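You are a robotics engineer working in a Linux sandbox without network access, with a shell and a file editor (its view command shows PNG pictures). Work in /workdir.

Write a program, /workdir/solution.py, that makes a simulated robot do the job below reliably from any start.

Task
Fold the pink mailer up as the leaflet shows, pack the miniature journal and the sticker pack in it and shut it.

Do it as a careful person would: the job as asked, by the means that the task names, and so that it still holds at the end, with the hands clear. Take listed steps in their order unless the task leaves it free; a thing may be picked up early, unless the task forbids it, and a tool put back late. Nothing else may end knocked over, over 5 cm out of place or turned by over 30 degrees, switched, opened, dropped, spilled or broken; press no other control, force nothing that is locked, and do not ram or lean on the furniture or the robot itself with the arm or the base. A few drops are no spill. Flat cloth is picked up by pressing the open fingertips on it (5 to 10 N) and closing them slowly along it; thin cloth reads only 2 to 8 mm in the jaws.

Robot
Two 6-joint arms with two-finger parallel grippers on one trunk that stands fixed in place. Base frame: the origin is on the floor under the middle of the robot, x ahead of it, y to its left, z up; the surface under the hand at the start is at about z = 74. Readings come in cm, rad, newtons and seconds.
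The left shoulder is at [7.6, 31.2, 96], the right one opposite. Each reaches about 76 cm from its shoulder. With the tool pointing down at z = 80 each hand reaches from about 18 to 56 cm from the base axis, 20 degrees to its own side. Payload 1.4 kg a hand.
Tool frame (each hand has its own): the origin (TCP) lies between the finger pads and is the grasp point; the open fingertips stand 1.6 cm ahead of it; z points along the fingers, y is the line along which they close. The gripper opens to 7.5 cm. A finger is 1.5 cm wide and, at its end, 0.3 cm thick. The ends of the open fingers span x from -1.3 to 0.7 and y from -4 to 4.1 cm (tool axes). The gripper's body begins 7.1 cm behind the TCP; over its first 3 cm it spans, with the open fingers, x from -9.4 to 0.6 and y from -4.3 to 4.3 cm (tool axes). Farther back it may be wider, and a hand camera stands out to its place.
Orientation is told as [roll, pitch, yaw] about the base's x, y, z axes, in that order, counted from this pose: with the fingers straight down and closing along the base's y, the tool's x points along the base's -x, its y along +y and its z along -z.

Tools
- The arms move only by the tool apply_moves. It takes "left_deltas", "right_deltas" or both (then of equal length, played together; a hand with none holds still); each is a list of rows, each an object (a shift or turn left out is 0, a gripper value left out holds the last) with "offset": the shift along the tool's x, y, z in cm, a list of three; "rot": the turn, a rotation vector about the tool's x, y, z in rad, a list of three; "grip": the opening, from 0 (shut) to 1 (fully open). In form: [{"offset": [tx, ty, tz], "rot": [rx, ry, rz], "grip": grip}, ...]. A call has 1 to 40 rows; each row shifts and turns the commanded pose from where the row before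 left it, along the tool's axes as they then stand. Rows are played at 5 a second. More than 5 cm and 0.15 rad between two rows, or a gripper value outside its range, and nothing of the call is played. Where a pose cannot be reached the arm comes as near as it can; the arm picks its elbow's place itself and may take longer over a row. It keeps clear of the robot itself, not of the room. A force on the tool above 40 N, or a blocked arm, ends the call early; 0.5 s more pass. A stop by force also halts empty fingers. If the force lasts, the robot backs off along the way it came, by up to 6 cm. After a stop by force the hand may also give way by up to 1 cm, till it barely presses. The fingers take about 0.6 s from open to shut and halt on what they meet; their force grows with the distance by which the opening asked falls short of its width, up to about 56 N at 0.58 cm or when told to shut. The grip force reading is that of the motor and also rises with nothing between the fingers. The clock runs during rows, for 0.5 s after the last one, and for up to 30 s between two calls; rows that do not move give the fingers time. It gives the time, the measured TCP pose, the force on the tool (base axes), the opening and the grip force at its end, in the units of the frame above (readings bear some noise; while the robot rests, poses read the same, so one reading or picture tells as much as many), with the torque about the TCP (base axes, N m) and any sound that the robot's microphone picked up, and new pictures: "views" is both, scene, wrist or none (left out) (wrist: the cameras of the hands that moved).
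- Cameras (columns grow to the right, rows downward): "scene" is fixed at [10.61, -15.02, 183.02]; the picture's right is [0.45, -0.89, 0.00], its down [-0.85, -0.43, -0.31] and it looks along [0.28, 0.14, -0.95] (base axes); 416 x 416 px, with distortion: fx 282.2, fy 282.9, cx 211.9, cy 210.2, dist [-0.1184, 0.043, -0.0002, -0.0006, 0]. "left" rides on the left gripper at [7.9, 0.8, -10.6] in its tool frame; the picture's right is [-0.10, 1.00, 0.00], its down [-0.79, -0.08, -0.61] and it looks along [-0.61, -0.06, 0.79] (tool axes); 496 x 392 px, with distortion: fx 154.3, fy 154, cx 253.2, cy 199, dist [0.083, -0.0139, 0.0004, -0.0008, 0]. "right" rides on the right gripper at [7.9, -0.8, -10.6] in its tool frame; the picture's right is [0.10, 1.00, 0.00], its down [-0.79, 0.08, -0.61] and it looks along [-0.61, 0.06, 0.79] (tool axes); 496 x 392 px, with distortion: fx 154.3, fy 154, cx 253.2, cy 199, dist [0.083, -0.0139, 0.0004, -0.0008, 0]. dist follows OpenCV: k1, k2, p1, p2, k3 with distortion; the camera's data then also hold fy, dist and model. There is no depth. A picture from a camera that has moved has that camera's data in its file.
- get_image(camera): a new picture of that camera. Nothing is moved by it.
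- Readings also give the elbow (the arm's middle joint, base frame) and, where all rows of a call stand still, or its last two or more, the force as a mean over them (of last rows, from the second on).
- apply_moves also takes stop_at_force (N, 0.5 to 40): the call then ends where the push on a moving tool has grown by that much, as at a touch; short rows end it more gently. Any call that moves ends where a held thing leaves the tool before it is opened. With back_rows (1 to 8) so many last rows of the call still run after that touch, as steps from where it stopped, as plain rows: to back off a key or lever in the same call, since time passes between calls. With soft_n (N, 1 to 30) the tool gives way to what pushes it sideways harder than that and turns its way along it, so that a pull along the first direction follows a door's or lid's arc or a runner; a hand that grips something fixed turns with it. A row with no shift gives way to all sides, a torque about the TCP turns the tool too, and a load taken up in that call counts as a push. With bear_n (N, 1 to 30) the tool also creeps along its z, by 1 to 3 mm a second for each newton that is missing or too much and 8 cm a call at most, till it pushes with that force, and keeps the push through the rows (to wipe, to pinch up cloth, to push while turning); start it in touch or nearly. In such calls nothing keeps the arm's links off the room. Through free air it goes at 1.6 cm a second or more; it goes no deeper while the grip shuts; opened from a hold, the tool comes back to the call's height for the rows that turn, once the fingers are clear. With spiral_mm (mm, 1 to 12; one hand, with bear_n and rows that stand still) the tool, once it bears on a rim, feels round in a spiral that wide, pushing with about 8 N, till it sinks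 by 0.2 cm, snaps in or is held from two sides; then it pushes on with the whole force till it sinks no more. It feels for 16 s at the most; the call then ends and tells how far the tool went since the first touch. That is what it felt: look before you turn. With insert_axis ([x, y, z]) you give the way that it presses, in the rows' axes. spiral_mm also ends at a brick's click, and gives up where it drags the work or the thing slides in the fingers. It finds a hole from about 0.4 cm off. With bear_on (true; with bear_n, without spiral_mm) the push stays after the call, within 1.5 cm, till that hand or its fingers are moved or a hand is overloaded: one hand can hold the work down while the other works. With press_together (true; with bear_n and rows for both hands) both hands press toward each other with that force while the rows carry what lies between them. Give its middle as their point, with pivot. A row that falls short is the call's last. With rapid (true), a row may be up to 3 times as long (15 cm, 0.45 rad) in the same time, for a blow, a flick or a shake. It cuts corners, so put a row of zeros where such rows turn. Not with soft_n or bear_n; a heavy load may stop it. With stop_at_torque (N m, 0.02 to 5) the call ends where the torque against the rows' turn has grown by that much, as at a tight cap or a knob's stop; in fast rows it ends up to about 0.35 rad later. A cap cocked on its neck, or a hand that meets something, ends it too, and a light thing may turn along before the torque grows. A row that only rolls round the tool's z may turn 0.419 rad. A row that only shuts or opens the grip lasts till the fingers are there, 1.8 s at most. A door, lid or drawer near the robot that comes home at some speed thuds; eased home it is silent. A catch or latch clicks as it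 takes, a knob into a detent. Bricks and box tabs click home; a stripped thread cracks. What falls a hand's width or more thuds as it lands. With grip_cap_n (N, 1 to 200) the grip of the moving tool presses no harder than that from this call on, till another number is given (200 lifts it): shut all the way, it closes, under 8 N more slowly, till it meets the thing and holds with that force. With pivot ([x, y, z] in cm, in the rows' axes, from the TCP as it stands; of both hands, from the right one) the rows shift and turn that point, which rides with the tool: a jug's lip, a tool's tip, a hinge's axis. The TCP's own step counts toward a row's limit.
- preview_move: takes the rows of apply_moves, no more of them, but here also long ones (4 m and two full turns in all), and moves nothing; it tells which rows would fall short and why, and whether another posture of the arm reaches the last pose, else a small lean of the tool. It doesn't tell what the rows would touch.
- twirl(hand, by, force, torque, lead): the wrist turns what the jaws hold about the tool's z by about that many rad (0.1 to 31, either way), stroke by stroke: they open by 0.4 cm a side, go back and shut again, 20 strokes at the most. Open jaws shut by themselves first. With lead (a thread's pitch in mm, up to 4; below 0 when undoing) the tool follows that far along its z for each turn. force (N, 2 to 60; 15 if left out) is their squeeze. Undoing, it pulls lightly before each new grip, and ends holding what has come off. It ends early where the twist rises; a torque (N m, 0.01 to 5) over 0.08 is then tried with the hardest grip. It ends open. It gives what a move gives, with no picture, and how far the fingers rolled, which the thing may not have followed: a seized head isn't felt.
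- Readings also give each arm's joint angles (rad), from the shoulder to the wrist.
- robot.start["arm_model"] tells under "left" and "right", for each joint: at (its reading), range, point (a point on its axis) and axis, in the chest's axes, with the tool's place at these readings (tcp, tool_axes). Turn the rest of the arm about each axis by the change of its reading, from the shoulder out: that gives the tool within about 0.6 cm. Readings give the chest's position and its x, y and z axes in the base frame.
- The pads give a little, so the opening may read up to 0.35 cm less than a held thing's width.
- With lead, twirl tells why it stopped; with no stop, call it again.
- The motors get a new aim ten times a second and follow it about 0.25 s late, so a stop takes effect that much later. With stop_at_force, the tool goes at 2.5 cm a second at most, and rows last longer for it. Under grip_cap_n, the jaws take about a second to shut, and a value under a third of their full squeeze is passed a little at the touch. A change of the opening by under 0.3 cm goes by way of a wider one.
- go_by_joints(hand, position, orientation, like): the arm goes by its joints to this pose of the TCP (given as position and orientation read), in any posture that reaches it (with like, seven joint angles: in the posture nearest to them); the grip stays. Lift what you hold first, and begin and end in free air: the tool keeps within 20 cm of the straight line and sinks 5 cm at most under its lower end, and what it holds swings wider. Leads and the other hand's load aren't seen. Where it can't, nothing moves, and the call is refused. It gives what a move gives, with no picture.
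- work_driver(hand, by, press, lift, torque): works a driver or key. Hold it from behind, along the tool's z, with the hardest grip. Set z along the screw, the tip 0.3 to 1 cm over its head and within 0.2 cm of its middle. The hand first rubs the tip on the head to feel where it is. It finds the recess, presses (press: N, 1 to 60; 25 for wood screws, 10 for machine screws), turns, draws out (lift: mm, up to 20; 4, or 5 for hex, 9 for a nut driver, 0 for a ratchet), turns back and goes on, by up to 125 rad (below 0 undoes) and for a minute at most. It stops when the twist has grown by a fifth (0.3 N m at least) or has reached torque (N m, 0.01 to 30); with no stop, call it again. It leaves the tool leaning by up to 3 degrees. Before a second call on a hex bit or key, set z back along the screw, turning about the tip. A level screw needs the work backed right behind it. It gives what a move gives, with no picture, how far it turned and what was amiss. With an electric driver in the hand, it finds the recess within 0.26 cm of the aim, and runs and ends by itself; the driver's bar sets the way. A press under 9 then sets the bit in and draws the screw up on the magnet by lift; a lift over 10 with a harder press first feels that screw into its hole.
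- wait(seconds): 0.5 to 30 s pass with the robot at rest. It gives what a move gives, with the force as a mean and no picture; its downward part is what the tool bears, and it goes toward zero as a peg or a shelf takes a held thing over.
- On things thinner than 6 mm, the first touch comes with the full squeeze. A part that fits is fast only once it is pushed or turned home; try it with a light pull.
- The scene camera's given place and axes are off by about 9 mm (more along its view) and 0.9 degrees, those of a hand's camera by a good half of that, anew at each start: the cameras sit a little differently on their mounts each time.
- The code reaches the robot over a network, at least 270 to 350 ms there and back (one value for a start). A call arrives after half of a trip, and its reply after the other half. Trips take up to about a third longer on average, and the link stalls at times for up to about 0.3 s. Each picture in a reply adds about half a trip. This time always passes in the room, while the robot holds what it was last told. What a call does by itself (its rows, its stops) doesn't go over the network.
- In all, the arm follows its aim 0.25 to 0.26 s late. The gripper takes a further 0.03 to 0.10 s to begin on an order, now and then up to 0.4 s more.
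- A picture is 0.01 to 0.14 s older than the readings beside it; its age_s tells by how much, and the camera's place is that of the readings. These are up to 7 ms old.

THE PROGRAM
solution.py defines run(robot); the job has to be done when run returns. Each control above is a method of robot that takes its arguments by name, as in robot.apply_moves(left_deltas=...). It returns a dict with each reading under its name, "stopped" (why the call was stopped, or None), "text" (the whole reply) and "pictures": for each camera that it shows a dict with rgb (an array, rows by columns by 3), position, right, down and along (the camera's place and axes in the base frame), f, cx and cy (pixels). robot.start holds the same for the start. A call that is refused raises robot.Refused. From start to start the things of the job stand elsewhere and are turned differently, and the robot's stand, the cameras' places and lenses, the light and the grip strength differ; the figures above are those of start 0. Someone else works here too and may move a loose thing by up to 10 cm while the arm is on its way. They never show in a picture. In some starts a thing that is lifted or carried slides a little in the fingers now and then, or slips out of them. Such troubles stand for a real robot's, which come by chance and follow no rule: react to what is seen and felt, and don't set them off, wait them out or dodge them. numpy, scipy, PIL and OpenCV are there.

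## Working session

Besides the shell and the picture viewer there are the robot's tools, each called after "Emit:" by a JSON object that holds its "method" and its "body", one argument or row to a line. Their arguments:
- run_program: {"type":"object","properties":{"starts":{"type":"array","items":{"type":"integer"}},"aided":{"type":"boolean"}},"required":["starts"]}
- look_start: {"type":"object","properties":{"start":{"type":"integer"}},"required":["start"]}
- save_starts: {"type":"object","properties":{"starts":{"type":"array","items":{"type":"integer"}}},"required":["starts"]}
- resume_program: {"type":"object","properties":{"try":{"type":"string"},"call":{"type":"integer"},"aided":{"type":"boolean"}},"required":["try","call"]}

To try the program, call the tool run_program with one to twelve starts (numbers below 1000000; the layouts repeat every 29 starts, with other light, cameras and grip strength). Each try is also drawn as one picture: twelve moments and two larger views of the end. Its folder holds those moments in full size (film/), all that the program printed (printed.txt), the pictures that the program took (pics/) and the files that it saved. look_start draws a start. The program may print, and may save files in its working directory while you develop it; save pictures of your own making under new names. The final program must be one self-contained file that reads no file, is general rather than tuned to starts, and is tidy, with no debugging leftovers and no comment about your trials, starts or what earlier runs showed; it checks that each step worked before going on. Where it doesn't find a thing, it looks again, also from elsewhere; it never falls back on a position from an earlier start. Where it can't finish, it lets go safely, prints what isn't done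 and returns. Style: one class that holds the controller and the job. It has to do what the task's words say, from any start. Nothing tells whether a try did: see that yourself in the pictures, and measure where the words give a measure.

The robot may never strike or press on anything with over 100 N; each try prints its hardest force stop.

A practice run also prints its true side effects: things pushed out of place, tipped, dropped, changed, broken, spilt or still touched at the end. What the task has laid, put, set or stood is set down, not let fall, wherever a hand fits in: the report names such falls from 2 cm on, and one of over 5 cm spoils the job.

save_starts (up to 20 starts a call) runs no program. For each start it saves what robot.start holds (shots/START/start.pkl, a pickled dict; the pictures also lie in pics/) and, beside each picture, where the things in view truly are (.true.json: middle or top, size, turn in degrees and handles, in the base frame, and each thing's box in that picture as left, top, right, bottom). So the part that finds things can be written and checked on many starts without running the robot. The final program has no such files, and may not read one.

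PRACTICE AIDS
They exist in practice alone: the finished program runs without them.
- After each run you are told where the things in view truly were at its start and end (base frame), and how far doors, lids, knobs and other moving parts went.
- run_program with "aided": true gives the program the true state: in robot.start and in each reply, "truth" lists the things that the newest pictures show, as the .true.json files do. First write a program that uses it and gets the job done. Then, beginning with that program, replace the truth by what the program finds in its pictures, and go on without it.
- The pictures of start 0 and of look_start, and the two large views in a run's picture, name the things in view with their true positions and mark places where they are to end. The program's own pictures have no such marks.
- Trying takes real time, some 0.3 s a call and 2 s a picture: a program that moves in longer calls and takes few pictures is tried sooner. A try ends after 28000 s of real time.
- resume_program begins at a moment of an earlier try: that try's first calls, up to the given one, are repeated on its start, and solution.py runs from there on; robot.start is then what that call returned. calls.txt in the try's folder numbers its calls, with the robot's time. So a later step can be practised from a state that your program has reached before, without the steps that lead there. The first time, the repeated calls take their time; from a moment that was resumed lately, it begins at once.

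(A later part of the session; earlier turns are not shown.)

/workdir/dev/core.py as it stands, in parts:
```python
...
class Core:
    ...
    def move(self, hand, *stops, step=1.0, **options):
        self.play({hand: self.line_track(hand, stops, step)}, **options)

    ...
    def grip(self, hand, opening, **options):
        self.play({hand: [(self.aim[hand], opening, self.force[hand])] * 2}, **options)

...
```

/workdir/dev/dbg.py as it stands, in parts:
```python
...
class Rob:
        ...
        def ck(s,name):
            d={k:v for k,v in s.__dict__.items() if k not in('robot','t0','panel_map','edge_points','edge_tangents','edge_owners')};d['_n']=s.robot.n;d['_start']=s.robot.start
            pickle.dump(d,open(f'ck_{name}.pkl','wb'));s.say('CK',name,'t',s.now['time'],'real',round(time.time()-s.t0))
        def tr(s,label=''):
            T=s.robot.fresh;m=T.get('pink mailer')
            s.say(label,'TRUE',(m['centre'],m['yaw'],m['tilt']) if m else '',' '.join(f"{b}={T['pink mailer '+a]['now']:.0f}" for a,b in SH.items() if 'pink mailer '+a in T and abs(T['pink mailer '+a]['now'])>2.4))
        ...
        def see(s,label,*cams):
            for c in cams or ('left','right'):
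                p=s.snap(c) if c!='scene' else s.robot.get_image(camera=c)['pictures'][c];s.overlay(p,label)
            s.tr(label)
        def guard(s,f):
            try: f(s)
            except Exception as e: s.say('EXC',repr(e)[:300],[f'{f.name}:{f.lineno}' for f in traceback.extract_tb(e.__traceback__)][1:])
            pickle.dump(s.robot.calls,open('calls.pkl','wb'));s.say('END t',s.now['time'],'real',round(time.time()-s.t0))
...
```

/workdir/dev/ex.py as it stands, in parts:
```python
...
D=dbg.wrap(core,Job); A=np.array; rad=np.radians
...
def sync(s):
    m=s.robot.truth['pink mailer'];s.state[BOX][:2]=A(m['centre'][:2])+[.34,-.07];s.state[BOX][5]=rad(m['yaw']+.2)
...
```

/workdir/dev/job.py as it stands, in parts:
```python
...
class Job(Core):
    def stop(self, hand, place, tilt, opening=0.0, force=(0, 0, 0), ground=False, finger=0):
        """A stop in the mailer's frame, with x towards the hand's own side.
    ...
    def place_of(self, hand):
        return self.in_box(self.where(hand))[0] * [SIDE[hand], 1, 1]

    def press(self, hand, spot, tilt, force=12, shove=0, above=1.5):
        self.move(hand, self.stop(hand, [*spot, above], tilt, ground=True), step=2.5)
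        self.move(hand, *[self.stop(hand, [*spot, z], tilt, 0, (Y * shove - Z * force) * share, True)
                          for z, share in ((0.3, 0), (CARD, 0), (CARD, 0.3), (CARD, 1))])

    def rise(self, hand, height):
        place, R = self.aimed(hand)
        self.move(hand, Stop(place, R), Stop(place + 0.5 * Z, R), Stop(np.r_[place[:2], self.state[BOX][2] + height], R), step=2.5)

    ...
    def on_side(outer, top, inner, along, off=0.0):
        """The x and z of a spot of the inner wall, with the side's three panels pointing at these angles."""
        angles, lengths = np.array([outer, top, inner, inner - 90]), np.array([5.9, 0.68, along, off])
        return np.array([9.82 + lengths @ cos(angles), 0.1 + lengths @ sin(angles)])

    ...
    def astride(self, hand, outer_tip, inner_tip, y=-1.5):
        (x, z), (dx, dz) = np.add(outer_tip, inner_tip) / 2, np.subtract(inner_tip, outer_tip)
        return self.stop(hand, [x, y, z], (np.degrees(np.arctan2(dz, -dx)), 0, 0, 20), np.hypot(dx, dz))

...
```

```bash
cd /workdir; sed -n 297,350p dev/core.py; cat dev/off.py; ls runs | tail -5; ls runs/047_start1 runs/047_start1/ov; tail -40 runs/047_start1/log.txt | cut -c1-300
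```

```text
            stop = stop._replace(opening=last.opening) if stop.opening is None else stop
            shift, twist = stop.place - last.place, turn_of(last.axes.T @ stop.axes)
            count = int(max(1, np.ceil(np.linalg.norm(shift) / step), np.ceil(np.linalg.norm(twist) / 0.075)))
            for u in np.arange(1, count + 1) / count:
                q = self.inverse(hand, (last.place + shift * u, last.axes @ turn(twist * u)), q)
                if q is None:
                    raise Trouble(f"the {hand} hand cannot reach {np.round(stop.place, 1)}")
                track.append((q, last.opening + (stop.opening - last.opening) * u, last.force + (stop.force - last.force) * u))
            last = stop
        return track

    def joint_track(self, hand, stop):
        goal = self.inverse(hand, stop)
        if goal is None:
            goal = self.inverse(hand, stop, [0.5, 0.6, 1.6, 0.6, 1.57, 0])
        if goal is None:
            raise Trouble(f"the {hand} hand cannot reach {np.round(stop.place, 1)}")
        start, opening = self.aim[hand], self.opening[hand] if stop.opening is None else stop.opening
        rates = [self.forward(hand, start + (goal - start) * u)[2] @ (goal - start) for u in np.linspace(0, 1, 5)]
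        need = max(max(np.linalg.norm(rate[:3]) / 3.0, np.linalg.norm(rate[3:]) / 0.1) for rate in rates)
        shares = np.cumsum([0.4] + [1] * int(np.ceil(need)) + [0.5, 0.2, 0.05])
        return [(start + (goal - start) * share, opening, np.zeros(3)) for share in shares / shares[-1]]

    def move(self, hand, *stops, step=1.0, **options):
        self.play({hand: self.line_track(hand, stops, step)}, **options)

    def move_both(self, stops, step=1.0, **options):
        self.play({hand: self.line_track(hand, own, step) for hand, own in stops.items()}, **options)

    def swing(self, stops, **options):
        self.play({hand: self.joint_track(hand, stop) for hand, stop in stops.items()}, **options)
        for hand in stops:
            self.learn_servo(hand)

    def grip(self, hand, opening, **options):
        self.play({hand: [(self.aim[hand], opening, self.force[hand])] * 2}, **options)

    def settle(self, *hands, tolerance=0.15):
        """Takes out what the joints' friction has left of a move."""
        for _ in range(4):
            late = {}
            for hand in hands:
                miss = self.joint_miss(hand)
                if np.linalg.norm(self.aimed(hand)[0] - self.where(hand)[0]) > tolerance:
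                    back = (miss * self.heading[hand] < 0.9 * np.abs(miss)) & (np.abs(miss) > 0.004)
                    self.heading[hand] = np.where(back, np.sign(miss), self.heading[hand])
                    self.trim[hand] = np.where(back, 0, np.clip(self.trim[hand] + miss, -0.025, 0.025))
                    late[hand] = [(self.aim[hand], self.opening[hand], self.force[hand])]
            if not late:
                return
            self.play(late)

    # ---------------------------------------------------------------- mailer model

"""Offline previewer: perfect tracking, clearance of the hands to panels, table and each other."""
import os
os.environ['OMP_NUM_THREADS']='1';os.environ['OPENBLAS_NUM_THREADS']='1'
import sys,pickle;sys.path.insert(0,'/workdir/dev')
from job import *
from scipy.spatial import ConvexHull
np.set_printoptions(precision=2,suppress=True,linewidth=200);A=np.array;rad=np.radians
class Fake:
    Refused=RuntimeError
    def __init__(s,n=1): s.start=pickle.load(open(f'/workdir/shots/{n}/start.pkl','rb'))
def sect(z,x0,t): return [[x,y,z] for x in (x0,.68) for y in (0,t)]
F1=A(sect(1.6,-.5,.165)+sect(-1.07,-3.2,.63))-TIP;F2=A(sect(-1.07,-3.2,.63)+sect(-5.2,-9.4,2.3)+sect(-7,-9.4,2.3))-TIP
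BODY=A([[x,y,z] for x in(-9.4,.6) for y in(-5,5) for z in(-6.5,-10)])-TIP
EQ=[ConvexHull(p).equations for p in (F1,F2,BODY)]
def seg(P,a,b):
    a,b=A(a,float),A(b,float);u=np.clip((P-a)@(b-a)/((b-a)@(b-a)),0,1);return np.linalg.norm(P-a-u[:,None]*(b-a),axis=1)
class Off(Job):
    def __init__(s,x=39,y=0,yaw=-90):
        s.aim=None;Job.__init__(s,Fake());s.state[:120]=0;s.state[BOX]=[x,y,74,0,0,rad(yaw)];s.log=[]
        g=np.mgrid[-25:25:.3,-15:30:.3].reshape(2,-1).T;o=s.panel_map[((g[:,1]+15)*20+.5).astype(int),((g[:,0]+25)*20+.5).astype(int)]
        s.pts=np.r_[np.c_[g[o>=0],np.full((o>=0).sum(),.1)],s.edge_points];s.own=np.r_[o[o>=0],s.edge_owners]
    def joints(s,h): return s.aim[h] if s.aim else Job.joints(s,h)
    def width(s,h): return s.opening[h]
    def set(s,**k):
        for n,a in k.items():
            n={'F':'front','B':'back','lid':'lid','tuck':'tuck'}.get(n) or {'L':'left ','R':'right '}[n[0]]+dict(fe='front ear',be='back ear',o='outer',t='top',i='inner',w='wing')[n[1:]]
            s.state[FOLDS.start+NAMES.index(n)-1]=rad(a)
    def caps(s,h,q):
        tip,R,J,fr=s.forward(h,q);T=lambda p:tip+R@(A(p)-TIP);sg=.8 if h=='left' else -.8
        return dict(cyl=(T([-4.45,0,-12]),fr[4][0]-J[3:,4]*((fr[4][0]-fr[5][0])@J[3:,4]),3.1),cam=(T([9,sg,-12.3]),T([9.6,sg,-13]),2.2),stalk=(T([-2,0,-13]),T([9,sg,-13]),.7),
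            motor=(fr[4][0],fr[4][0]-2.5*J[3:,4],3.3),link=(fr[3][0],fr[4][0],3),fore=(fr[2][0],fr[3][0],3.5))
    def dist(s,h,q,w,P):
        tip,R=s.forward(h,q)[:2];L=(P-tip)@R;M=L.copy();M[:,1]=np.abs(M[:,1])-w/2
        d={n:(V@e[:,:3].T+e[:,3]).max(1) for n,V,e in zip(('tip','fing','body'),(M,M,L),EQ)}
        d.update({n:seg(P,a,b)-r for n,(a,b,r) in s.caps(h,q).items()});return d
    def cloud(s,h,q,w):
        tip,R=s.forward(h,q)[:2];f=np.r_[F1,F2]+[0,w/2,0];L=np.r_[f,f*[1,-1,1],BODY,(BODY+np.roll(BODY,2,0))/2,(BODY+np.roll(BODY,4,0))/2]
        P=[tip+L@R.T];r=[0*L[:,0]];n=['finger']*2*len(f)+['body']*24
        for k,(a,b,c) in s.caps(h,q).items(): P.append(np.linspace(a,b,4));r.append([c]*4);n+=[k]*4
        return np.concatenate(P),np.concatenate(r),n
    def check(s,h,stop,label='',near=1.0,quiet=False):
        q=s.solve(h,stop,s.aim[h]);
        if q is None or not(0<q[2]<3.1): q=s.solve(h,stop,[.5*SIDE[h],.6,1.6,.6,1.57,0])
        if q is None:
            if not quiet: print(label,h[0],'NO IK')
            return None
        lim=s.chain[h]['range'];m=np.minimum(q-lim[:,0],lim[:,1]-q);s.aim[h]=q
        if stop.opening is not None: s.opening[h]=stop.opening
        t,R=s.panel_poses();P=np.einsum('nij,nj->ni',R[s.own],s.pts)+t[s.own];d=s.dist(h,q,s.opening[h],P);out=[];D=A(list(d.values()))
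        for i,n in enumerate(NAMES):
            e=D[:,s.own==i].min(1)
            if e.min()<near: out.append(f"{n}:{list(d)[e.argmin()]} {e.min():.1f}")
        C,r,n=s.cloud(h,q,s.opening[h]);z=C[:,2]-r-74;k=np.argmin(z+99*(A(n)=='finger'))
        if z[k]<2.5: out.append(f'TABLE:{n[k]} {z[k]:.1f}')
        if z[A(n)=='finger'].min()<0: out.append(f"TABLE:finger {z[A(n)=='finger'].min():.1f}")
        o=OTHER[h];e={k:(v-r).min() for k,v in s.dist(o,s.aim[o],s.opening[o],C).items()};k=min(e,key=e.get)
        if e[k]<3: out.append(f'OTHER:{k} {e[k]:.1f}')
        x=(C[:,0]-r)[A(n)!='fore']
        if x.min()<15: out.append(f'x {n[x.argmin()]} {x.min():.0f}')
        if m.min()<.15: out.append(f'JOINT{m.argmin()} {m.min():.2f}')
        if not quiet: print(label,h[0],s.in_box(stop)[0].round(1),'|',', '.join(out))
        return m.min()
043_start1
044_start1
045_start1
046_start1
047_start1
runs/047_start1:
calls.pkl
calls.txt
ck_creased.pkl
ck_earsleft.pkl
ck_earsright.pkl
ck_rolled.pkl
ck_sq.pkl
ck_stood.pkl
film
film.png
log.txt
ov
pics
printed.txt
solution.py

runs/047_start1/ov:
0222l_a.jpg
0224l_r.jpg
0226l_r.jpg
0228l_r.jpg
0230l_r.jpg
0232l_r.jpg
0234l_sq.jpg
0238l_rolled.jpg
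0239r_rolled.jpg
[201]  TRUE ([37.4, 0.6, 74.1], -80.0, 0) F=78 B=67 Lfe=78 Lbe=137 Lt=16 Lw=18 Rfe=78 Rbe=80
[204]  TRUE ([37.4, 0.6, 74.1], -80.0, 0) F=78 B=67 Lfe=78 Lbe=80 Lt=16 Lw=18 Rfe=78 Rbe=80
[204] CK earsleft t 530.3 real 66
[207]  l at [-18.8   -2.13   2.66] err [ 0.1  -0.13 -0.14] felt [-1.9 -0.2  1.3] w 0.2 57.3
[207]  TRUE ([37.4, 0.6, 74.1], -80.0, 0) F=78 B=67 Lfe=78 Lbe=80 Lo=9 Lt=21 Li=4 Rfe=78 Rbe=80
[209]  l at [-14.17  -2.14   3.32] err [ 0.55 -0.14  0.04] felt [-1.4  0.5 -1.1] w 0.2 57.3
[209]  TRUE ([37.5, 0.6, 74.1], -81.0, 0) F=78 B=67 Lfe=78 Lbe=80 Lt=109 Li=11 Lw=18 Rfe=78 Rbe=80
[210] TEXT the left forearm leant on something, up to 7 N
[211] TEXT the left forearm leant on something, up to 7 N
[211]  l at [-12.66  -2.12   7.01] err [-0.25 -0.13 -0.66] felt [ 1.5 -0.   4.2] w 0.21 56.9
[211]  TRUE ([37.5, 0.6, 74.1], -81.0, 0) F=78 B=67 Lfe=78 Lbe=80 Lo=39 Lt=78 Li=4 Lw=18 Rfe=78 Rbe=80
[212] TEXT the left forearm leant on something, up to 6 N
[212]  TRUE ([37.5, 0.7, 74.1], -81.0, 0) F=78 B=67 Lfe=78 Lbe=80 Lo=18 Lt=63 Lw=18 Rfe=78 Rbe=80
[212] CK creased t 558.0 real 91
[214]  l at [-7.57 -7.95  4.68] err [-0.07 -1.75  0.08] felt [ 0.2  2.6 -1.6] w 0.0 44.1
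[214]  TRUE ([38.0, 0.6, 74.1], -83.0, 0) F=78 B=67 Lfe=78 Lbe=80 Lt=95 Li=5 Rfe=78 Rbe=79
[216]  l at [-6.4   7.62 12.7 ] err [-0.4   1.7  -0.32] felt [ 0.9 -3.2  0.1] w 0.0 43.6
[216]  TRUE ([37.9, 0.7, 74.1], -82.0, 0) F=78 B=90 tuck=-3 Lbe=80 Lw=18 Rfe=78 Rbe=79
[217]  TRUE ([37.9, 0.7, 74.1], -82.0, 0) F=78 B=78 Lfe=78 Lt=63 Lw=18 Rfe=78 Rbe=79
[217] CK stood t 577.1 real 105
[220]  l at [-10.59  -1.71   4.17] err [-0.29 -0.21 -0.31] felt [2.6 0.2 0.4] w 0.0 43.7
[220]  TRUE ([38.0, 0.4, 74.1], -83.0, 0) F=77 B=76 Lfe=90 Lbe=91 Lo=87 Lt=59 Lw=18 Rfe=78 Rbe=79
[222] a TRUE ([38.0, 0.4, 74.1], -83.0, 0) F=77 B=76 Lfe=78 Lbe=80 Lo=49 Lt=59 Lw=18 Rfe=78 Rbe=79
[223] 155 l at [-10.34  -1.56   6.29] err [-0.04 -0.06  0.2 ] felt [ 2.2  0.6 -2.4] w 5.01 0.0
[224] r TRUE ([38.0, 0.4, 74.1], -83.0, 0) F=77 B=75 Lfe=84 Lbe=83 Lo=70 Lt=74 Lw=18 Rfe=78 Rbe=79
[225] 180 l at [-8.33 -1.45  5.65] err [0.01 0.04 0.44] felt [ 3.8  1.3 -5.2] w 5.03 1.1
[226] r TRUE ([38.0, 0.4, 74.1], -83.0, 0) F=77 B=75 Lfe=99 Lbe=104 Lo=90 Lt=71 Li=5 Lw=18 Rfe=78 Rbe=79
[227] 210 l at [-7.96 -1.33  5.24] err [0.42 0.16 1.08] felt [  4.6   2.8 -11.2] w 3.96 8.8
[228] r TRUE ([38.0, 0.4, 74.1], -83.0, 0) F=77 B=77 Lfe=117 Lbe=113 Lo=95 Lt=56 Li=39 Lw=18 Rfe=78 Rbe=79
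[229] 240 l at [-8.31 -1.2   5.39] err [0.5  0.3  2.11] felt [  5.2   4.3 -18.3] w 2.73 10.9
[230] r TRUE ([38.0, 0.4, 74.1], -83.0, 0) F=75 B=76 Lfe=102 Lbe=103 Lo=93 Lt=21 Li=98 Lw=18 Rfe=78 Rbe=79
[231] 268 l at [-8.92 -1.27  5.04] err [0.49 0.22 2.43] felt [  2.4   4.  -17.8] w 1.81 51.1
[232] r TRUE ([38.0, 0.4, 74.1], -83.0, 0) F=76 B=76 Lfe=89 Lbe=89 Lo=90 Lt=28 Li=114 Lw=18 Rfe=78 Rbe=79
[233]  l at [-8.92 -1.23  5.09] err [0.49 0.27 2.47] felt [  2.7   4.  -18.4] w 1.76 47.4
[234] sq TRUE ([38.0, 0.4, 74.1], -83.0, 0) F=76 B=77 Lfe=89 Lbe=89 Lo=90 Lt=30 Li=115 Lw=18 Rfe=78 Rbe=79
[235]  TRUE ([38.0, 0.4, 74.1], -83.0, 0) F=77 B=78 Lfe=89 Lbe=89 Lo=89 Lt=40 Li=107 Lw=18 Rfe=78 Rbe=79
[235] CK sq t 611.1 real 134
[239] rolled TRUE ([38.0, 0.4, 74.1], -83.0, 0) F=78 B=78 Lfe=78 Lbe=80 Lo=53 Lt=43 Li=65 Lw=18 Rfe=78 Rbe=79
[239] CK rolled t 615.2 real 138
[239] END t 615.2 real 138
```

```bash
cd /workdir; dev/V 3 0.6 '0'; ls view start0 start0/pics
```

```text
start0:
pics

start0/pics:
000_left.json
000_left.png
000_right.json
000_right.png
000_scene.json
000_scene.png

view:
a.png
```

View /workdir/view/a.png

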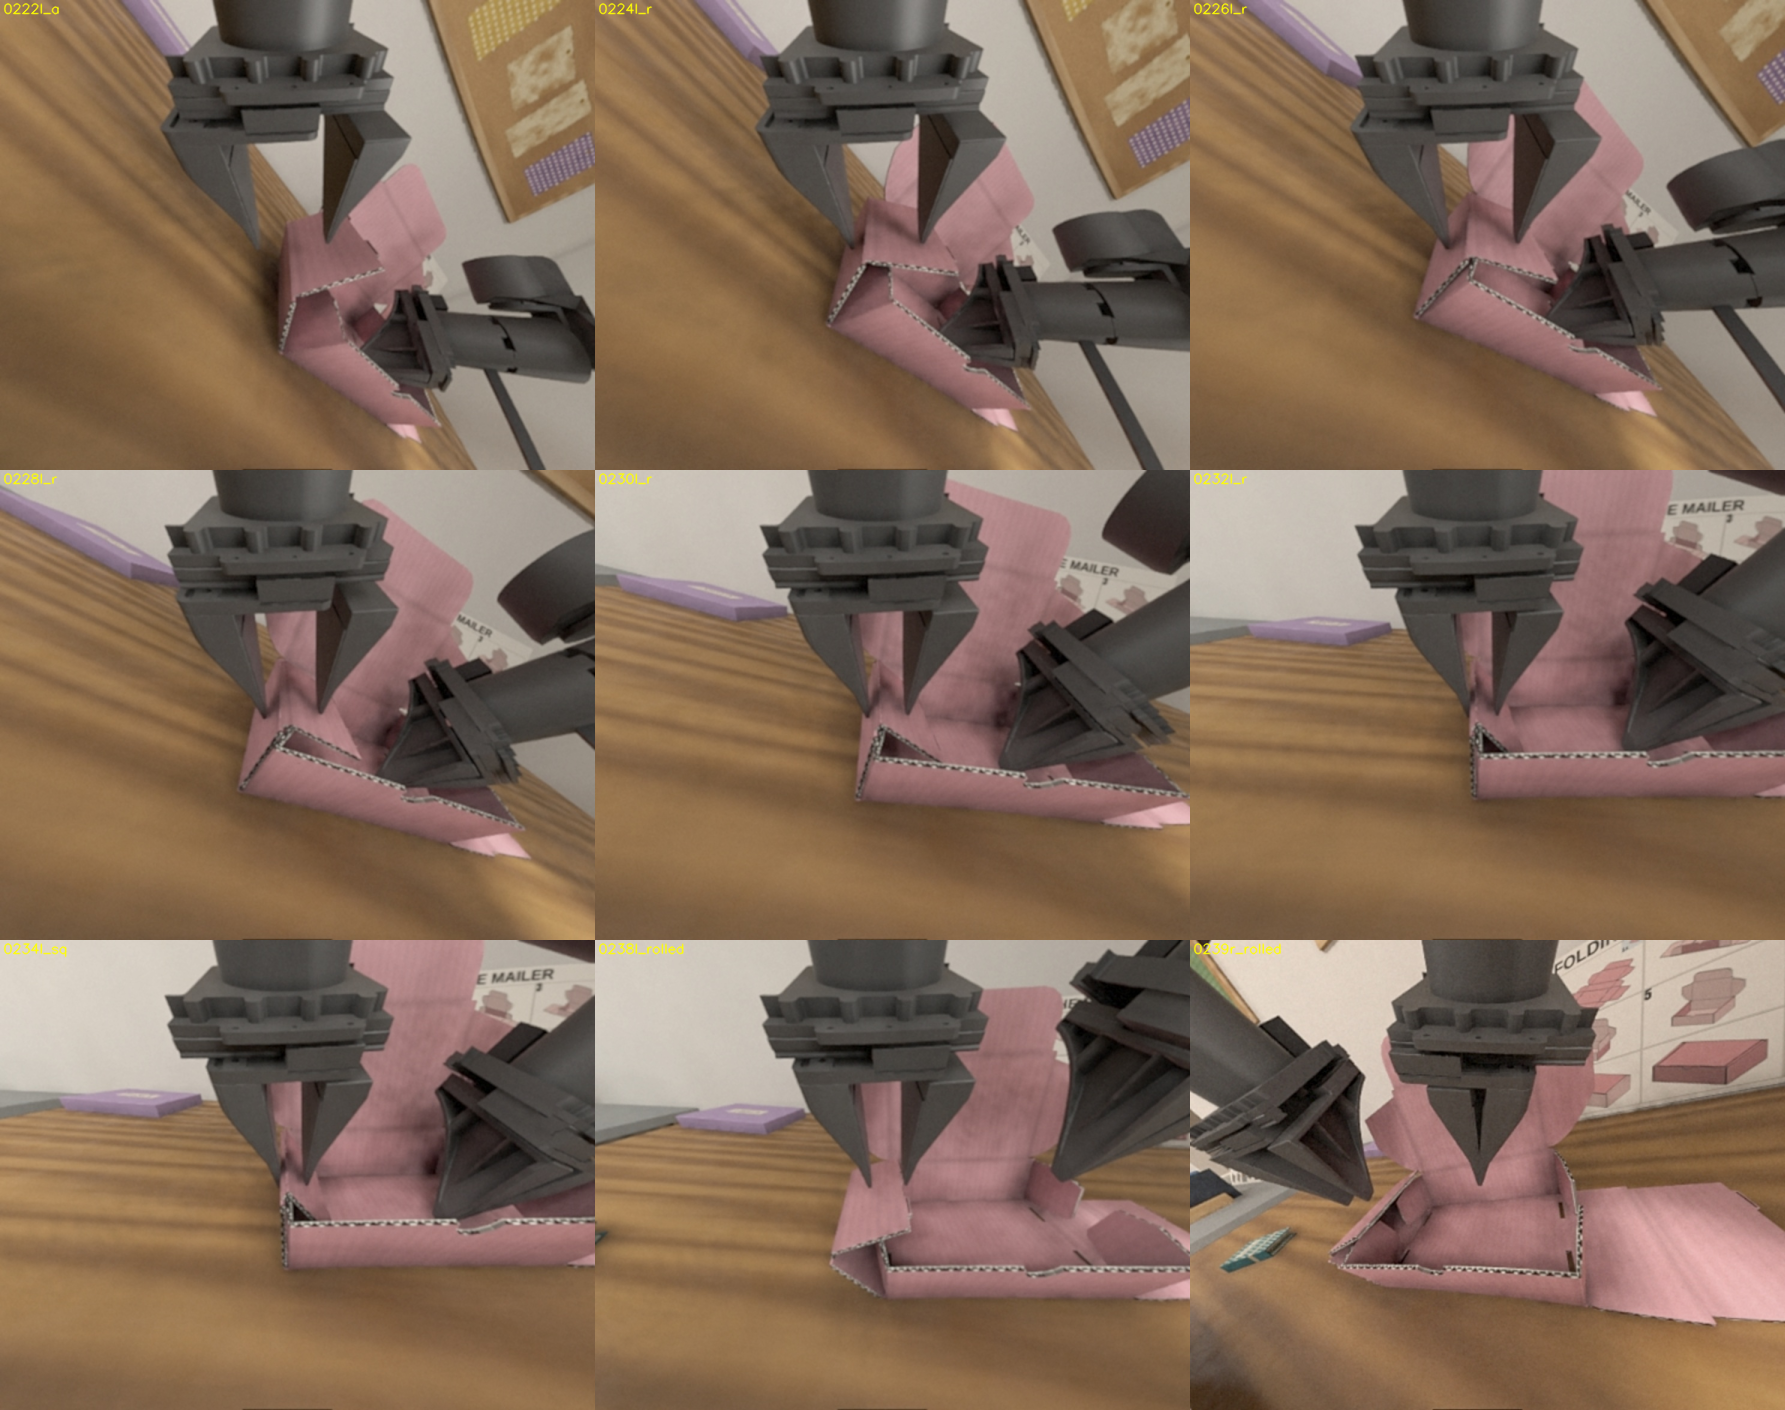

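```bash
cd /workdir; cat > solution.py <<'E'
import sys; sys.path.insert(0,'/workdir/dev')
from ex import *
def exp(s):
    h='left';s.robot.get_image(camera='right');sync(s)
    s.press('right',[4,-2],(22,18,0),16,above=8)
    s.move(h,s.astride(h,(16,9),(10,11)),s.astride(h,(14.2,3.8),(8.5,7.5)),step=2)
    for o,t,i,tip,f in ((70,113,178,(11.7,4.2),0),(85,128,195,(10.4,4.2),1),(87,135,215,(10.2,3.9),3),(88,140,235,(10.1,3),4),(89,150,252,(10.05,2.3),3),(90,160,266,(10,2.1),2)):
        st=s.astride(h,tip,s.on_side(o,t,i,4.4,.15))
        s.move(h,st._replace(force=-f*Z),step=.5);s.st(h,i);s.tr()
    s.see('a',h);s.ck('tent')
    for z,w in ((1.8,1.0),(1.3,.9),(.8,.8)):
        s.move(h,s.stop(h,[9.48,-1.5,z],(0,0,0,20),w),step=.3);s.st(h,w);s.tr()
    s.grip(h,0);s.st(h);s.see('b',h);s.grip(h,2.5);s.tr();s.ck('sq')
    s.rise(h,9);s.see('rolled');s.ck('rolled')
def run(robot): D(robot,'/workdir/runs/047_start1/ck_rolled.pkl').guard(exp)
E
```

```text
(no output)
```

Emit:
{"method": "resume_program", "body": {
  "try": "047_start1",
  "call": 239,
  "aided": true
}}

```text
start 1: the program ran to its end; ended at 647 s after 20 calls; force stops 0; side effects: mailer is still touched; picture: runs/048_start1/film.png
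truly, at the start (base frame, cm): pink mailer middle [37.6, -0.7, 74.1], turned -84.0 degrees; miniature journal middle [31.5, 42.5, 74.9], turned 28.0 degrees; pink mailer inside top [38.0, -0.7, 74.3], turned -84.0 degrees; sticker pack middle [26.7, -28.2, 74.8], turned 44.0 degrees; pink mailer right front ear middle [30.2, -13.7, 74.1], turned to -0.0 degrees (shut 90.0, open 0.0); pink mailer left inner wall middle [35.6, 18.5, 74.1], turned to 0.0 degrees (shut 90.0, open 0.0); pink mailer left wall top middle [35.9, 15.3, 74.1], turned to 0.0 degrees (shut 90.0, open 0.0); pink mailer left outer wall middle [36.2, 12.0, 74.1], turned to -0.0 degrees (shut 90.0, open 0.0); pink mailer right outer wall middle [38.9, -13.4, 74.1], turned to -0.0 degrees (shut 90.0, open 0.0); pink mailer right wall top middle [39.2, -16.7, 74.1], turned to 0.0 degrees (shut 90.0, open 0.0); pink mailer right inner wall middle [39.6, -19.9, 74.1], turned to 0.0 degrees (shut 90.0, open 0.0); pink mailer left front ear middle [27.6, 10.4, 74.1], turned to -0.0 degrees (shut 90.0, open 0.0); pink mailer left back ear middle [45.0, 12.2, 74.1], turned to 0.0 degrees (shut 90.0, open 0.0); pink mailer front wall middle [28.8, -1.6, 74.1], turned to 0.0 degrees (shut 90.0, open 0.0); pink mailer right back ear middle [47.5, -11.8, 74.1], turned to 0.0 degrees (shut 90.0, open 0.0); pink mailer left lid wing middle [54.0, 11.9, 74.1], turned to 0.0 degrees (shut 90.0, open 0.0)
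truly, at the end (base frame, cm): pink mailer middle [38.1, 0.4, 74.1], turned -83.0 degrees; miniature journal middle [31.5, 42.5, 74.9], turned 28.0 degrees; pink mailer inside top [38.5, 0.5, 74.3], turned -83.0 degrees; sticker pack middle [26.7, -28.2, 74.8], turned 44.0 degrees; pink mailer left inner wall middle [36.7, 11.4, 80.9], turned to 75.4 degrees (shut 90.0, open 0.0); pink mailer right front ear middle [35.6, -10.0, 77.3], turned to 78.2 degrees (shut 90.0, open 0.0); pink mailer front wall middle [31.8, -0.4, 77.0], turned to 82.4 degrees (shut 90.0, open 0.0); pink mailer left wall top middle [36.4, 13.8, 79.2], turned to 22.3 degrees (shut 90.0, open 0.0); pink mailer left front ear middle [33.2, 9.8, 77.3], turned to 81.3 degrees (shut 90.0, open 0.0); pink mailer right back ear middle [43.2, -9.0, 77.4], turned to 79.2 degrees (shut 90.0, open 0.0); pink mailer left outer wall middle [36.7, 12.0, 76.5], turned to 52.6 degrees (shut 90.0, open 0.0); pink mailer right outer wall middle [39.6, -12.3, 74.2], turned to 0.1 degrees (shut 90.0, open 0.0); pink mailer left back ear middle [40.8, 10.7, 77.4], turned to 80.3 degrees (shut 90.0, open 0.0); pink mailer left lid wing middle [44.5, 12.1, 85.8], turned to 14.3 degrees (shut 90.0, open 0.0); pink mailer back wall middle [44.5, 1.2, 77.1], turned to 78.0 degrees (shut 90.0, open 0.0); pink mailer right wall top middle [40.0, -15.6, 74.2], turned to 0.9 degrees (shut 90.0, open 0.0)
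truly, parts that move: pink mailer right front ear turns from 90 (shut) to 0 (open) degrees: -0 at the start, -0.7 to 136.5 on the way, 78.2 at the end; pink mailer left inner wall turns from 90 (shut) to 0 (open) degrees: 0 at the start, 0 to 126.2 on the way, 75.4 at the end; pink mailer left wall top turns from 90 (shut) to 0 (open) degrees: 0 at the start, -8.7 to 109.2 on the way, 22.3 at the end; pink mailer left outer wall turns from 90 (shut) to 0 (open) degrees: -0 at the start, -0 to 95.1 on the way, 52.6 at the end; pink mailer right outer wall turns from 90 (shut) to 0 (open) degrees: -0 at the start, -0 to 0.2 on the way, 0.1 at the end; pink mailer right wall top turns from 90 (shut) to 0 (open) degrees: 0 at the start, 0 to 1.2 on the way, 0.9 at the end; pink mailer right inner wall turns from 90 (shut) to 0 (open) degrees: 0 at the start, 0 to 0 on the way, -0 at the end; pink mailer left front ear turns from 90 (shut) to 0 (open) degrees: -0 at the start, -0.8 to 134.6 on the way, 81.3 at the end
```

```bash
cd /workdir; dev/L; dev/V 2 0.5 0
```

```text
/workdir/runs/048_start1
[244] 178 l at [-9.67 -1.48  5.47] err [-0.23  0.02  0.08] felt [ 2.2  0.8 -3.7] w 5.1 1.5
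[244]  TRUE ([38.0, 0.4, 74.1], -83.0, 0) F=77 B=77 Lfe=94 Lbe=94 Lo=68 Lt=45 Li=65 Lw=18 Rfe=78 Rbe=79
[245] 195 l at [-8.02 -1.44  5.23] err [-0.01  0.06  0.37] felt [ 1.1  0.7 -4. ] w 5.01 4.6
[245]  TRUE ([38.0, 0.4, 74.1], -83.0, 0) F=82 B=83 Lfe=121 Lbe=124 Lo=85 Lt=35 Li=74 Lw=18 Rfe=78 Rbe=79
[246] 215 l at [-7.66 -1.45  5.23] err [0.42 0.05 1.25] felt [  0.6   2.1 -10.4] w 4.51 14.6
[246]  TRUE ([38.0, 0.4, 74.1], -83.0, 0) F=82 B=87 Lfe=101 Lbe=130 Lo=92 Lt=19 Li=91 Lw=14 Rfe=78 Rbe=79
[247] 235 l at [-7.68 -1.45  5.3 ] err [0.8  0.05 2.34] felt [  0.2   3.9 -16.7] w 4.16 54.1
[247]  TRUE ([38.0, 0.4, 74.1], -83.0, 0) F=82 B=85 Lfe=107 Lbe=123 Lo=92 Lt=-8 Li=117 Lw=14 Rfe=78 Rbe=79
[248] 252 l at [-7.72 -1.51  5.23] err [ 1.22 -0.01  2.98] felt [  0.    5.1 -20.2] w 4.15 52.8
[248]  TRUE ([38.0, 0.4, 74.1], -83.0, 0) F=82 B=85 Lfe=106 Lbe=121 Lo=92 Lt=-7 Li=117 Lw=14 Rfe=78 Rbe=79
[249] 266 l at [-7.62 -1.49  5.32] err [1.74 0.01 3.34] felt [ -2.6   5.  -14.5] w 4.26 57.4
[249]  TRUE ([38.0, 0.4, 74.1], -83.0, 0) F=82 B=85 Lfe=106 Lbe=121 Lo=92 Li=111 Lw=14 Rfe=78 Rbe=79
[250] a TRUE ([38.0, 0.4, 74.1], -83.0, 0) F=82 B=85 Lfe=106 Lbe=120 Lo=92 Lt=4 Li=108 Lw=14 Rfe=78 Rbe=79
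[250] CK tent t 634.0 real 19
[251] 1.0 l at [-8.47 -1.43  5.59] err [1.01 0.07 3.79] felt [  2.2   6.4 -25.6] w 2.79 57.2
[251]  TRUE ([38.0, 0.4, 74.1], -83.0, 0) F=82 B=85 Lfe=103 Lbe=113 Lo=92 Lt=-9 Li=122 Lw=14 Rfe=78 Rbe=79
[252] 0.9 l at [-8.66 -1.49  5.24] err [0.82 0.01 3.94] felt [  2.8   7.  -27.7] w 2.63 56.4
[252]  TRUE ([38.0, 0.4, 74.1], -83.0, 0) F=82 B=85 Lfe=101 Lbe=111 Lo=92 Lt=-9 Li=124 Lw=14 Rfe=78 Rbe=79
[253] 0.8 l at [-8.76 -1.47  5.23] err [0.71 0.03 4.43] felt [  3.6   7.9 -32. ] w 2.44 56.8
[253]  TRUE ([38.0, 0.4, 74.1], -83.0, 0) F=82 B=86 Lfe=98 Lbe=108 Lo=91 Lt=-8 Li=126 Lw=14 Rfe=78 Rbe=79
[254]  l at [-9.52 -1.23  2.34] err [-0.04  0.27  1.54] felt [  1.9   2.5 -11.6] w 0.82 56.6
[255] b TRUE ([38.1, 0.4, 74.1], -83.0, 0) F=82 B=86 Lfe=90 Lbe=90 Lo=90 Lt=61 Li=119 Lw=14 Rfe=78 Rbe=79
[256]  TRUE ([38.1, 0.4, 74.1], -83.0, 0) F=82 B=82 Lfe=90 Lbe=90 Lo=90 Lt=55 Li=115 Lw=14 Rfe=78 Rbe=79
[256] CK sq t 644.0 real 29
[259] rolled TRUE ([38.1, 0.4, 74.1], -83.0, 0) F=82 B=78 Lfe=81 Lbe=80 Lo=53 Lt=22 Li=75 Lw=14 Rfe=78 Rbe=79
[259] CK rolled t 646.1 real 33
[259] END t 646.1 real 33
```

```bash
cd /workdir; cat > solution.py <<'E'
import sys; sys.path.insert(0,'/workdir/dev')
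from ex import *
def exp(s):
    h='left'
    def at(z,w,f=0): return s.stop(h,[9.48,-1,z],(0,0,0,20),w,-f*Z)
    for cap in (10,20):
        s.move(h,at(2,2),at(3.6,2),step=.6);s.st(h);s.tr()
        s.grip(h,0,grip_cap_n=cap);s.st(h);s.tr()
        for z,f in ((3,4),(2.3,8),(1.5,12)):
            s.move(h,at(z,0,f),step=.2);s.st(h,z);s.tr()
        s.move(h,at(s.place_of(h)[2],0),at(s.place_of(h)[2],2));s.tr()
    s.ck('sq')
    s.rise(h,9);s.see('rolled');s.ck('rolled')
def run(robot): D(robot,'/workdir/runs/048_start1/ck_sq.pkl').guard(exp)
E
```

```text
(no output)
```

Emit:
{"method": "resume_program", "body": {
  "try": "048_start1",
  "call": 256,
  "aided": true
}}

```text
start 1: the program ran to its end; ended at 671 s after 15 calls; force stops 0; side effects: mailer is still touched; picture: runs/049_start1/film.png
truly, at the start (base frame, cm): pink mailer middle [37.6, -0.7, 74.1], turned -84.0 degrees; miniature journal middle [31.5, 42.5, 74.9], turned 28.0 degrees; pink mailer inside top [38.0, -0.7, 74.3], turned -84.0 degrees; sticker pack middle [26.7, -28.2, 74.8], turned 44.0 degrees; pink mailer right front ear middle [30.2, -13.7, 74.1], turned to -0.0 degrees (shut 90.0, open 0.0); pink mailer left inner wall middle [35.6, 18.5, 74.1], turned to 0.0 degrees (shut 90.0, open 0.0); pink mailer left wall top middle [35.9, 15.3, 74.1], turned to 0.0 degrees (shut 90.0, open 0.0); pink mailer left outer wall middle [36.2, 12.0, 74.1], turned to -0.0 degrees (shut 90.0, open 0.0); pink mailer right outer wall middle [38.9, -13.4, 74.1], turned to -0.0 degrees (shut 90.0, open 0.0); pink mailer right wall top middle [39.2, -16.7, 74.1], turned to 0.0 degrees (shut 90.0, open 0.0); pink mailer right inner wall middle [39.6, -19.9, 74.1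], turned to 0.0 degrees (shut 90.0, open 0.0); pink mailer left front ear middle [27.6, 10.4, 74.1], turned to -0.0 degrees (shut 90.0, open 0.0); pink mailer left back ear middle [45.0, 12.2, 74.1], turned to 0.0 degrees (shut 90.0, open 0.0); pink mailer front wall middle [28.8, -1.6, 74.1], turned to 0.0 degrees (shut 90.0, open 0.0); pink mailer right back ear middle [47.5, -11.8, 74.1], turned to 0.0 degrees (shut 90.0, open 0.0); pink mailer left lid wing middle [54.0, 11.9, 74.1], turned to 0.0 degrees (shut 90.0, open 0.0)
truly, at the end (base frame, cm): pink mailer middle [38.1, 0.4, 74.1], turned -83.0 degrees; miniature journal middle [31.5, 42.5, 74.9], turned 28.0 degrees; pink mailer inside top [38.5, 0.5, 74.3], turned -83.0 degrees; sticker pack middle [26.7, -28.2, 74.8], turned 44.0 degrees; pink mailer left inner wall middle [36.8, 11.4, 80.9], turned to 75.4 degrees (shut 90.0, open 0.0); pink mailer right front ear middle [35.6, -10.0, 77.3], turned to 78.2 degrees (shut 90.0, open 0.0); pink mailer front wall middle [31.9, -0.3, 77.0], turned to 82.6 degrees (shut 90.0, open 0.0); pink mailer left wall top middle [36.5, 13.8, 79.2], turned to 22.3 degrees (shut 90.0, open 0.0); pink mailer left front ear middle [33.2, 9.8, 77.3], turned to 81.3 degrees (shut 90.0, open 0.0); pink mailer right back ear middle [43.2, -9.0, 77.4], turned to 79.2 degrees (shut 90.0, open 0.0); pink mailer left outer wall middle [36.7, 12.0, 76.5], turned to 52.6 degrees (shut 90.0, open 0.0); pink mailer right outer wall middle [39.6, -12.3, 74.2], turned to 0.1 degrees (shut 90.0, open 0.0); pink mailer left back ear middle [40.8, 10.8, 77.4], turned to 80.3 degrees (shut 90.0, open 0.0); pink mailer left lid wing middle [44.6, 12.1, 85.8], turned to 14.4 degrees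 (shut 90.0, open 0.0); pink mailer back wall middle [44.6, 1.2, 77.1], turned to 78.0 degrees (shut 90.0, open 0.0); pink mailer right wall top middle [40.0, -15.5, 74.2], turned to 0.9 degrees (shut 90.0, open 0.0)
truly, parts that move: pink mailer right front ear turns from 90 (shut) to 0 (open) degrees: -0 at the start, -0 to 78.3 on the way, 78.2 at the end; pink mailer left inner wall turns from 90 (shut) to 0 (open) degrees: 0 at the start, 0 to 126.2 on the way, 75.4 at the end; pink mailer left wall top turns from 90 (shut) to 0 (open) degrees: 0 at the start, -8.7 to 61.6 on the way, 22.3 at the end; pink mailer left outer wall turns from 90 (shut) to 0 (open) degrees: -0 at the start, -0 to 92.3 on the way, 52.6 at the end; pink mailer right outer wall turns from 90 (shut) to 0 (open) degrees: -0 at the start, -0 to 0.1 on the way, 0.1 at the end; pink mailer right wall top turns from 90 (shut) to 0 (open) degrees: 0 at the start, 0 to 0.9 on the way, 0.9 at the end; pink mailer right inner wall turns from 90 (shut) to 0 (open) degrees: 0 at the start, 0 to 0 on the way, 0 at the end; pink mailer left front ear turns from 90 (shut) to 0 (open) degrees: -0 at the start, -0 to 121 on the way, 81.3 at the end
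```

```bash
cd /workdir; dev/L; dev/V 2 0.7 0
```

```text
/workdir/runs/049_start1
[257]  l at [-9.14 -1.1   3.48] err [ 0.34 -0.1  -0.12] felt [-0.9  0.1  1.3] w 1.98 0.7
[257]  TRUE ([38.1, 0.4, 74.1], -83.0, 0) F=82 B=82 Lfe=89 Lbe=89 Lo=89 Lt=46 Li=115 Lw=14 Rfe=78 Rbe=79
[258]  l at [-9.59 -1.12  3.51] err [-0.11 -0.13 -0.09] felt [-0.   0.2  0.4] w 0.87 18.9
[258]  TRUE ([38.1, 0.4, 74.1], -83.0, 0) F=82 B=82 Lfe=90 Lbe=90 Lo=90 Lt=57 Li=122 Lw=14 Rfe=78 Rbe=79
[259] 3 l at [-9.57 -1.17  3.46] err [-0.09 -0.17  0.46] felt [ 0.6  1.3 -7.8] w 0.87 14.0
[259]  TRUE ([38.1, 0.4, 74.1], -83.0, 0) F=82 B=82 Lfe=90 Lbe=90 Lo=90 Lt=59 Li=120 Lw=14 Rfe=78 Rbe=79
[260] 2.3 l at [-9.57 -1.19  3.28] err [-0.09 -0.19  0.98] felt [  1.2   2.2 -15.5] w 0.88 12.4
[260]  TRUE ([38.1, 0.4, 74.1], -83.0, 0) F=82 B=82 Lfe=90 Lbe=90 Lo=90 Lt=61 Li=119 Lw=14 Rfe=78 Rbe=79
[261] 1.5 l at [-9.59 -1.11  2.28] err [-0.11 -0.11  0.78] felt [  0.9   1.7 -17.9] w 0.94 13.6
[261]  TRUE ([38.1, 0.4, 74.1], -83.0, 0) F=82 B=82 Lfe=90 Lbe=90 Lo=90 Lt=62 Li=118 Lw=14 Rfe=78 Rbe=79
[262]  TRUE ([38.1, 0.4, 74.1], -83.0, 0) F=82 B=82 Lfe=90 Lbe=90 Lo=90 Lt=57 Li=114 Lw=14 Rfe=78 Rbe=79
[263]  l at [-9.17 -0.85  3.41] err [ 0.31  0.15 -0.19] felt [-0.9 -0.5  2.3] w 2.02 0.8
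[263]  TRUE ([38.1, 0.4, 74.1], -83.0, 0) F=82 B=82 Lfe=89 Lbe=89 Lo=89 Lt=50 Li=111 Lw=14 Rfe=78 Rbe=79
[264]  l at [-9.6  -0.89  3.54] err [-0.12  0.11 -0.06] felt [ 0.  -0.2  0.7] w 0.85 23.6
[264]  TRUE ([38.1, 0.4, 74.1], -83.0, 0) F=82 B=82 Lfe=90 Lbe=90 Lo=90 Lt=57 Li=122 Lw=14 Rfe=78 Rbe=79
[265] 3 l at [-9.56 -0.94  3.48] err [-0.08  0.05  0.48] felt [ 0.6  0.9 -7.5] w 0.85 24.2
[265]  TRUE ([38.1, 0.4, 74.1], -83.0, 0) F=83 B=82 Lfe=90 Lbe=90 Lo=90 Lt=59 Li=121 Lw=14 Rfe=78 Rbe=79
[266] 2.3 l at [-9.56 -1.05  3.36] err [-0.08 -0.05  1.06] felt [  1.3   2.1 -15.8] w 0.85 24.1
[266]  TRUE ([38.1, 0.4, 74.1], -83.0, 0) F=83 B=82 Lfe=90 Lbe=90 Lo=90 Lt=60 Li=120 Lw=14 Rfe=78 Rbe=79
[267] 1.5 l at [-9.73 -1.1   3.07] err [-0.25 -0.1   1.57] felt [  2.1   3.1 -24. ] w 0.85 24.3
[267]  TRUE ([38.1, 0.4, 74.1], -83.0, 0) F=83 B=82 Lfe=90 Lbe=90 Lo=90 Lt=60 Li=119 Lw=14 Rfe=78 Rbe=79
[268]  TRUE ([38.1, 0.4, 74.1], -83.0, 0) F=83 B=82 Lfe=89 Lbe=89 Lo=89 Lt=54 Li=110 Lw=14 Rfe=78 Rbe=79
[268] CK sq t 667.9 real 22
[271] rolled TRUE ([38.1, 0.4, 74.1], -83.0, 0) F=83 B=78 Lfe=81 Lbe=80 Lo=53 Lt=22 Li=75 Lw=14 Rfe=78 Rbe=79
[271] CK rolled t 669.8 real 25
[271] END t 669.8 real 25
```

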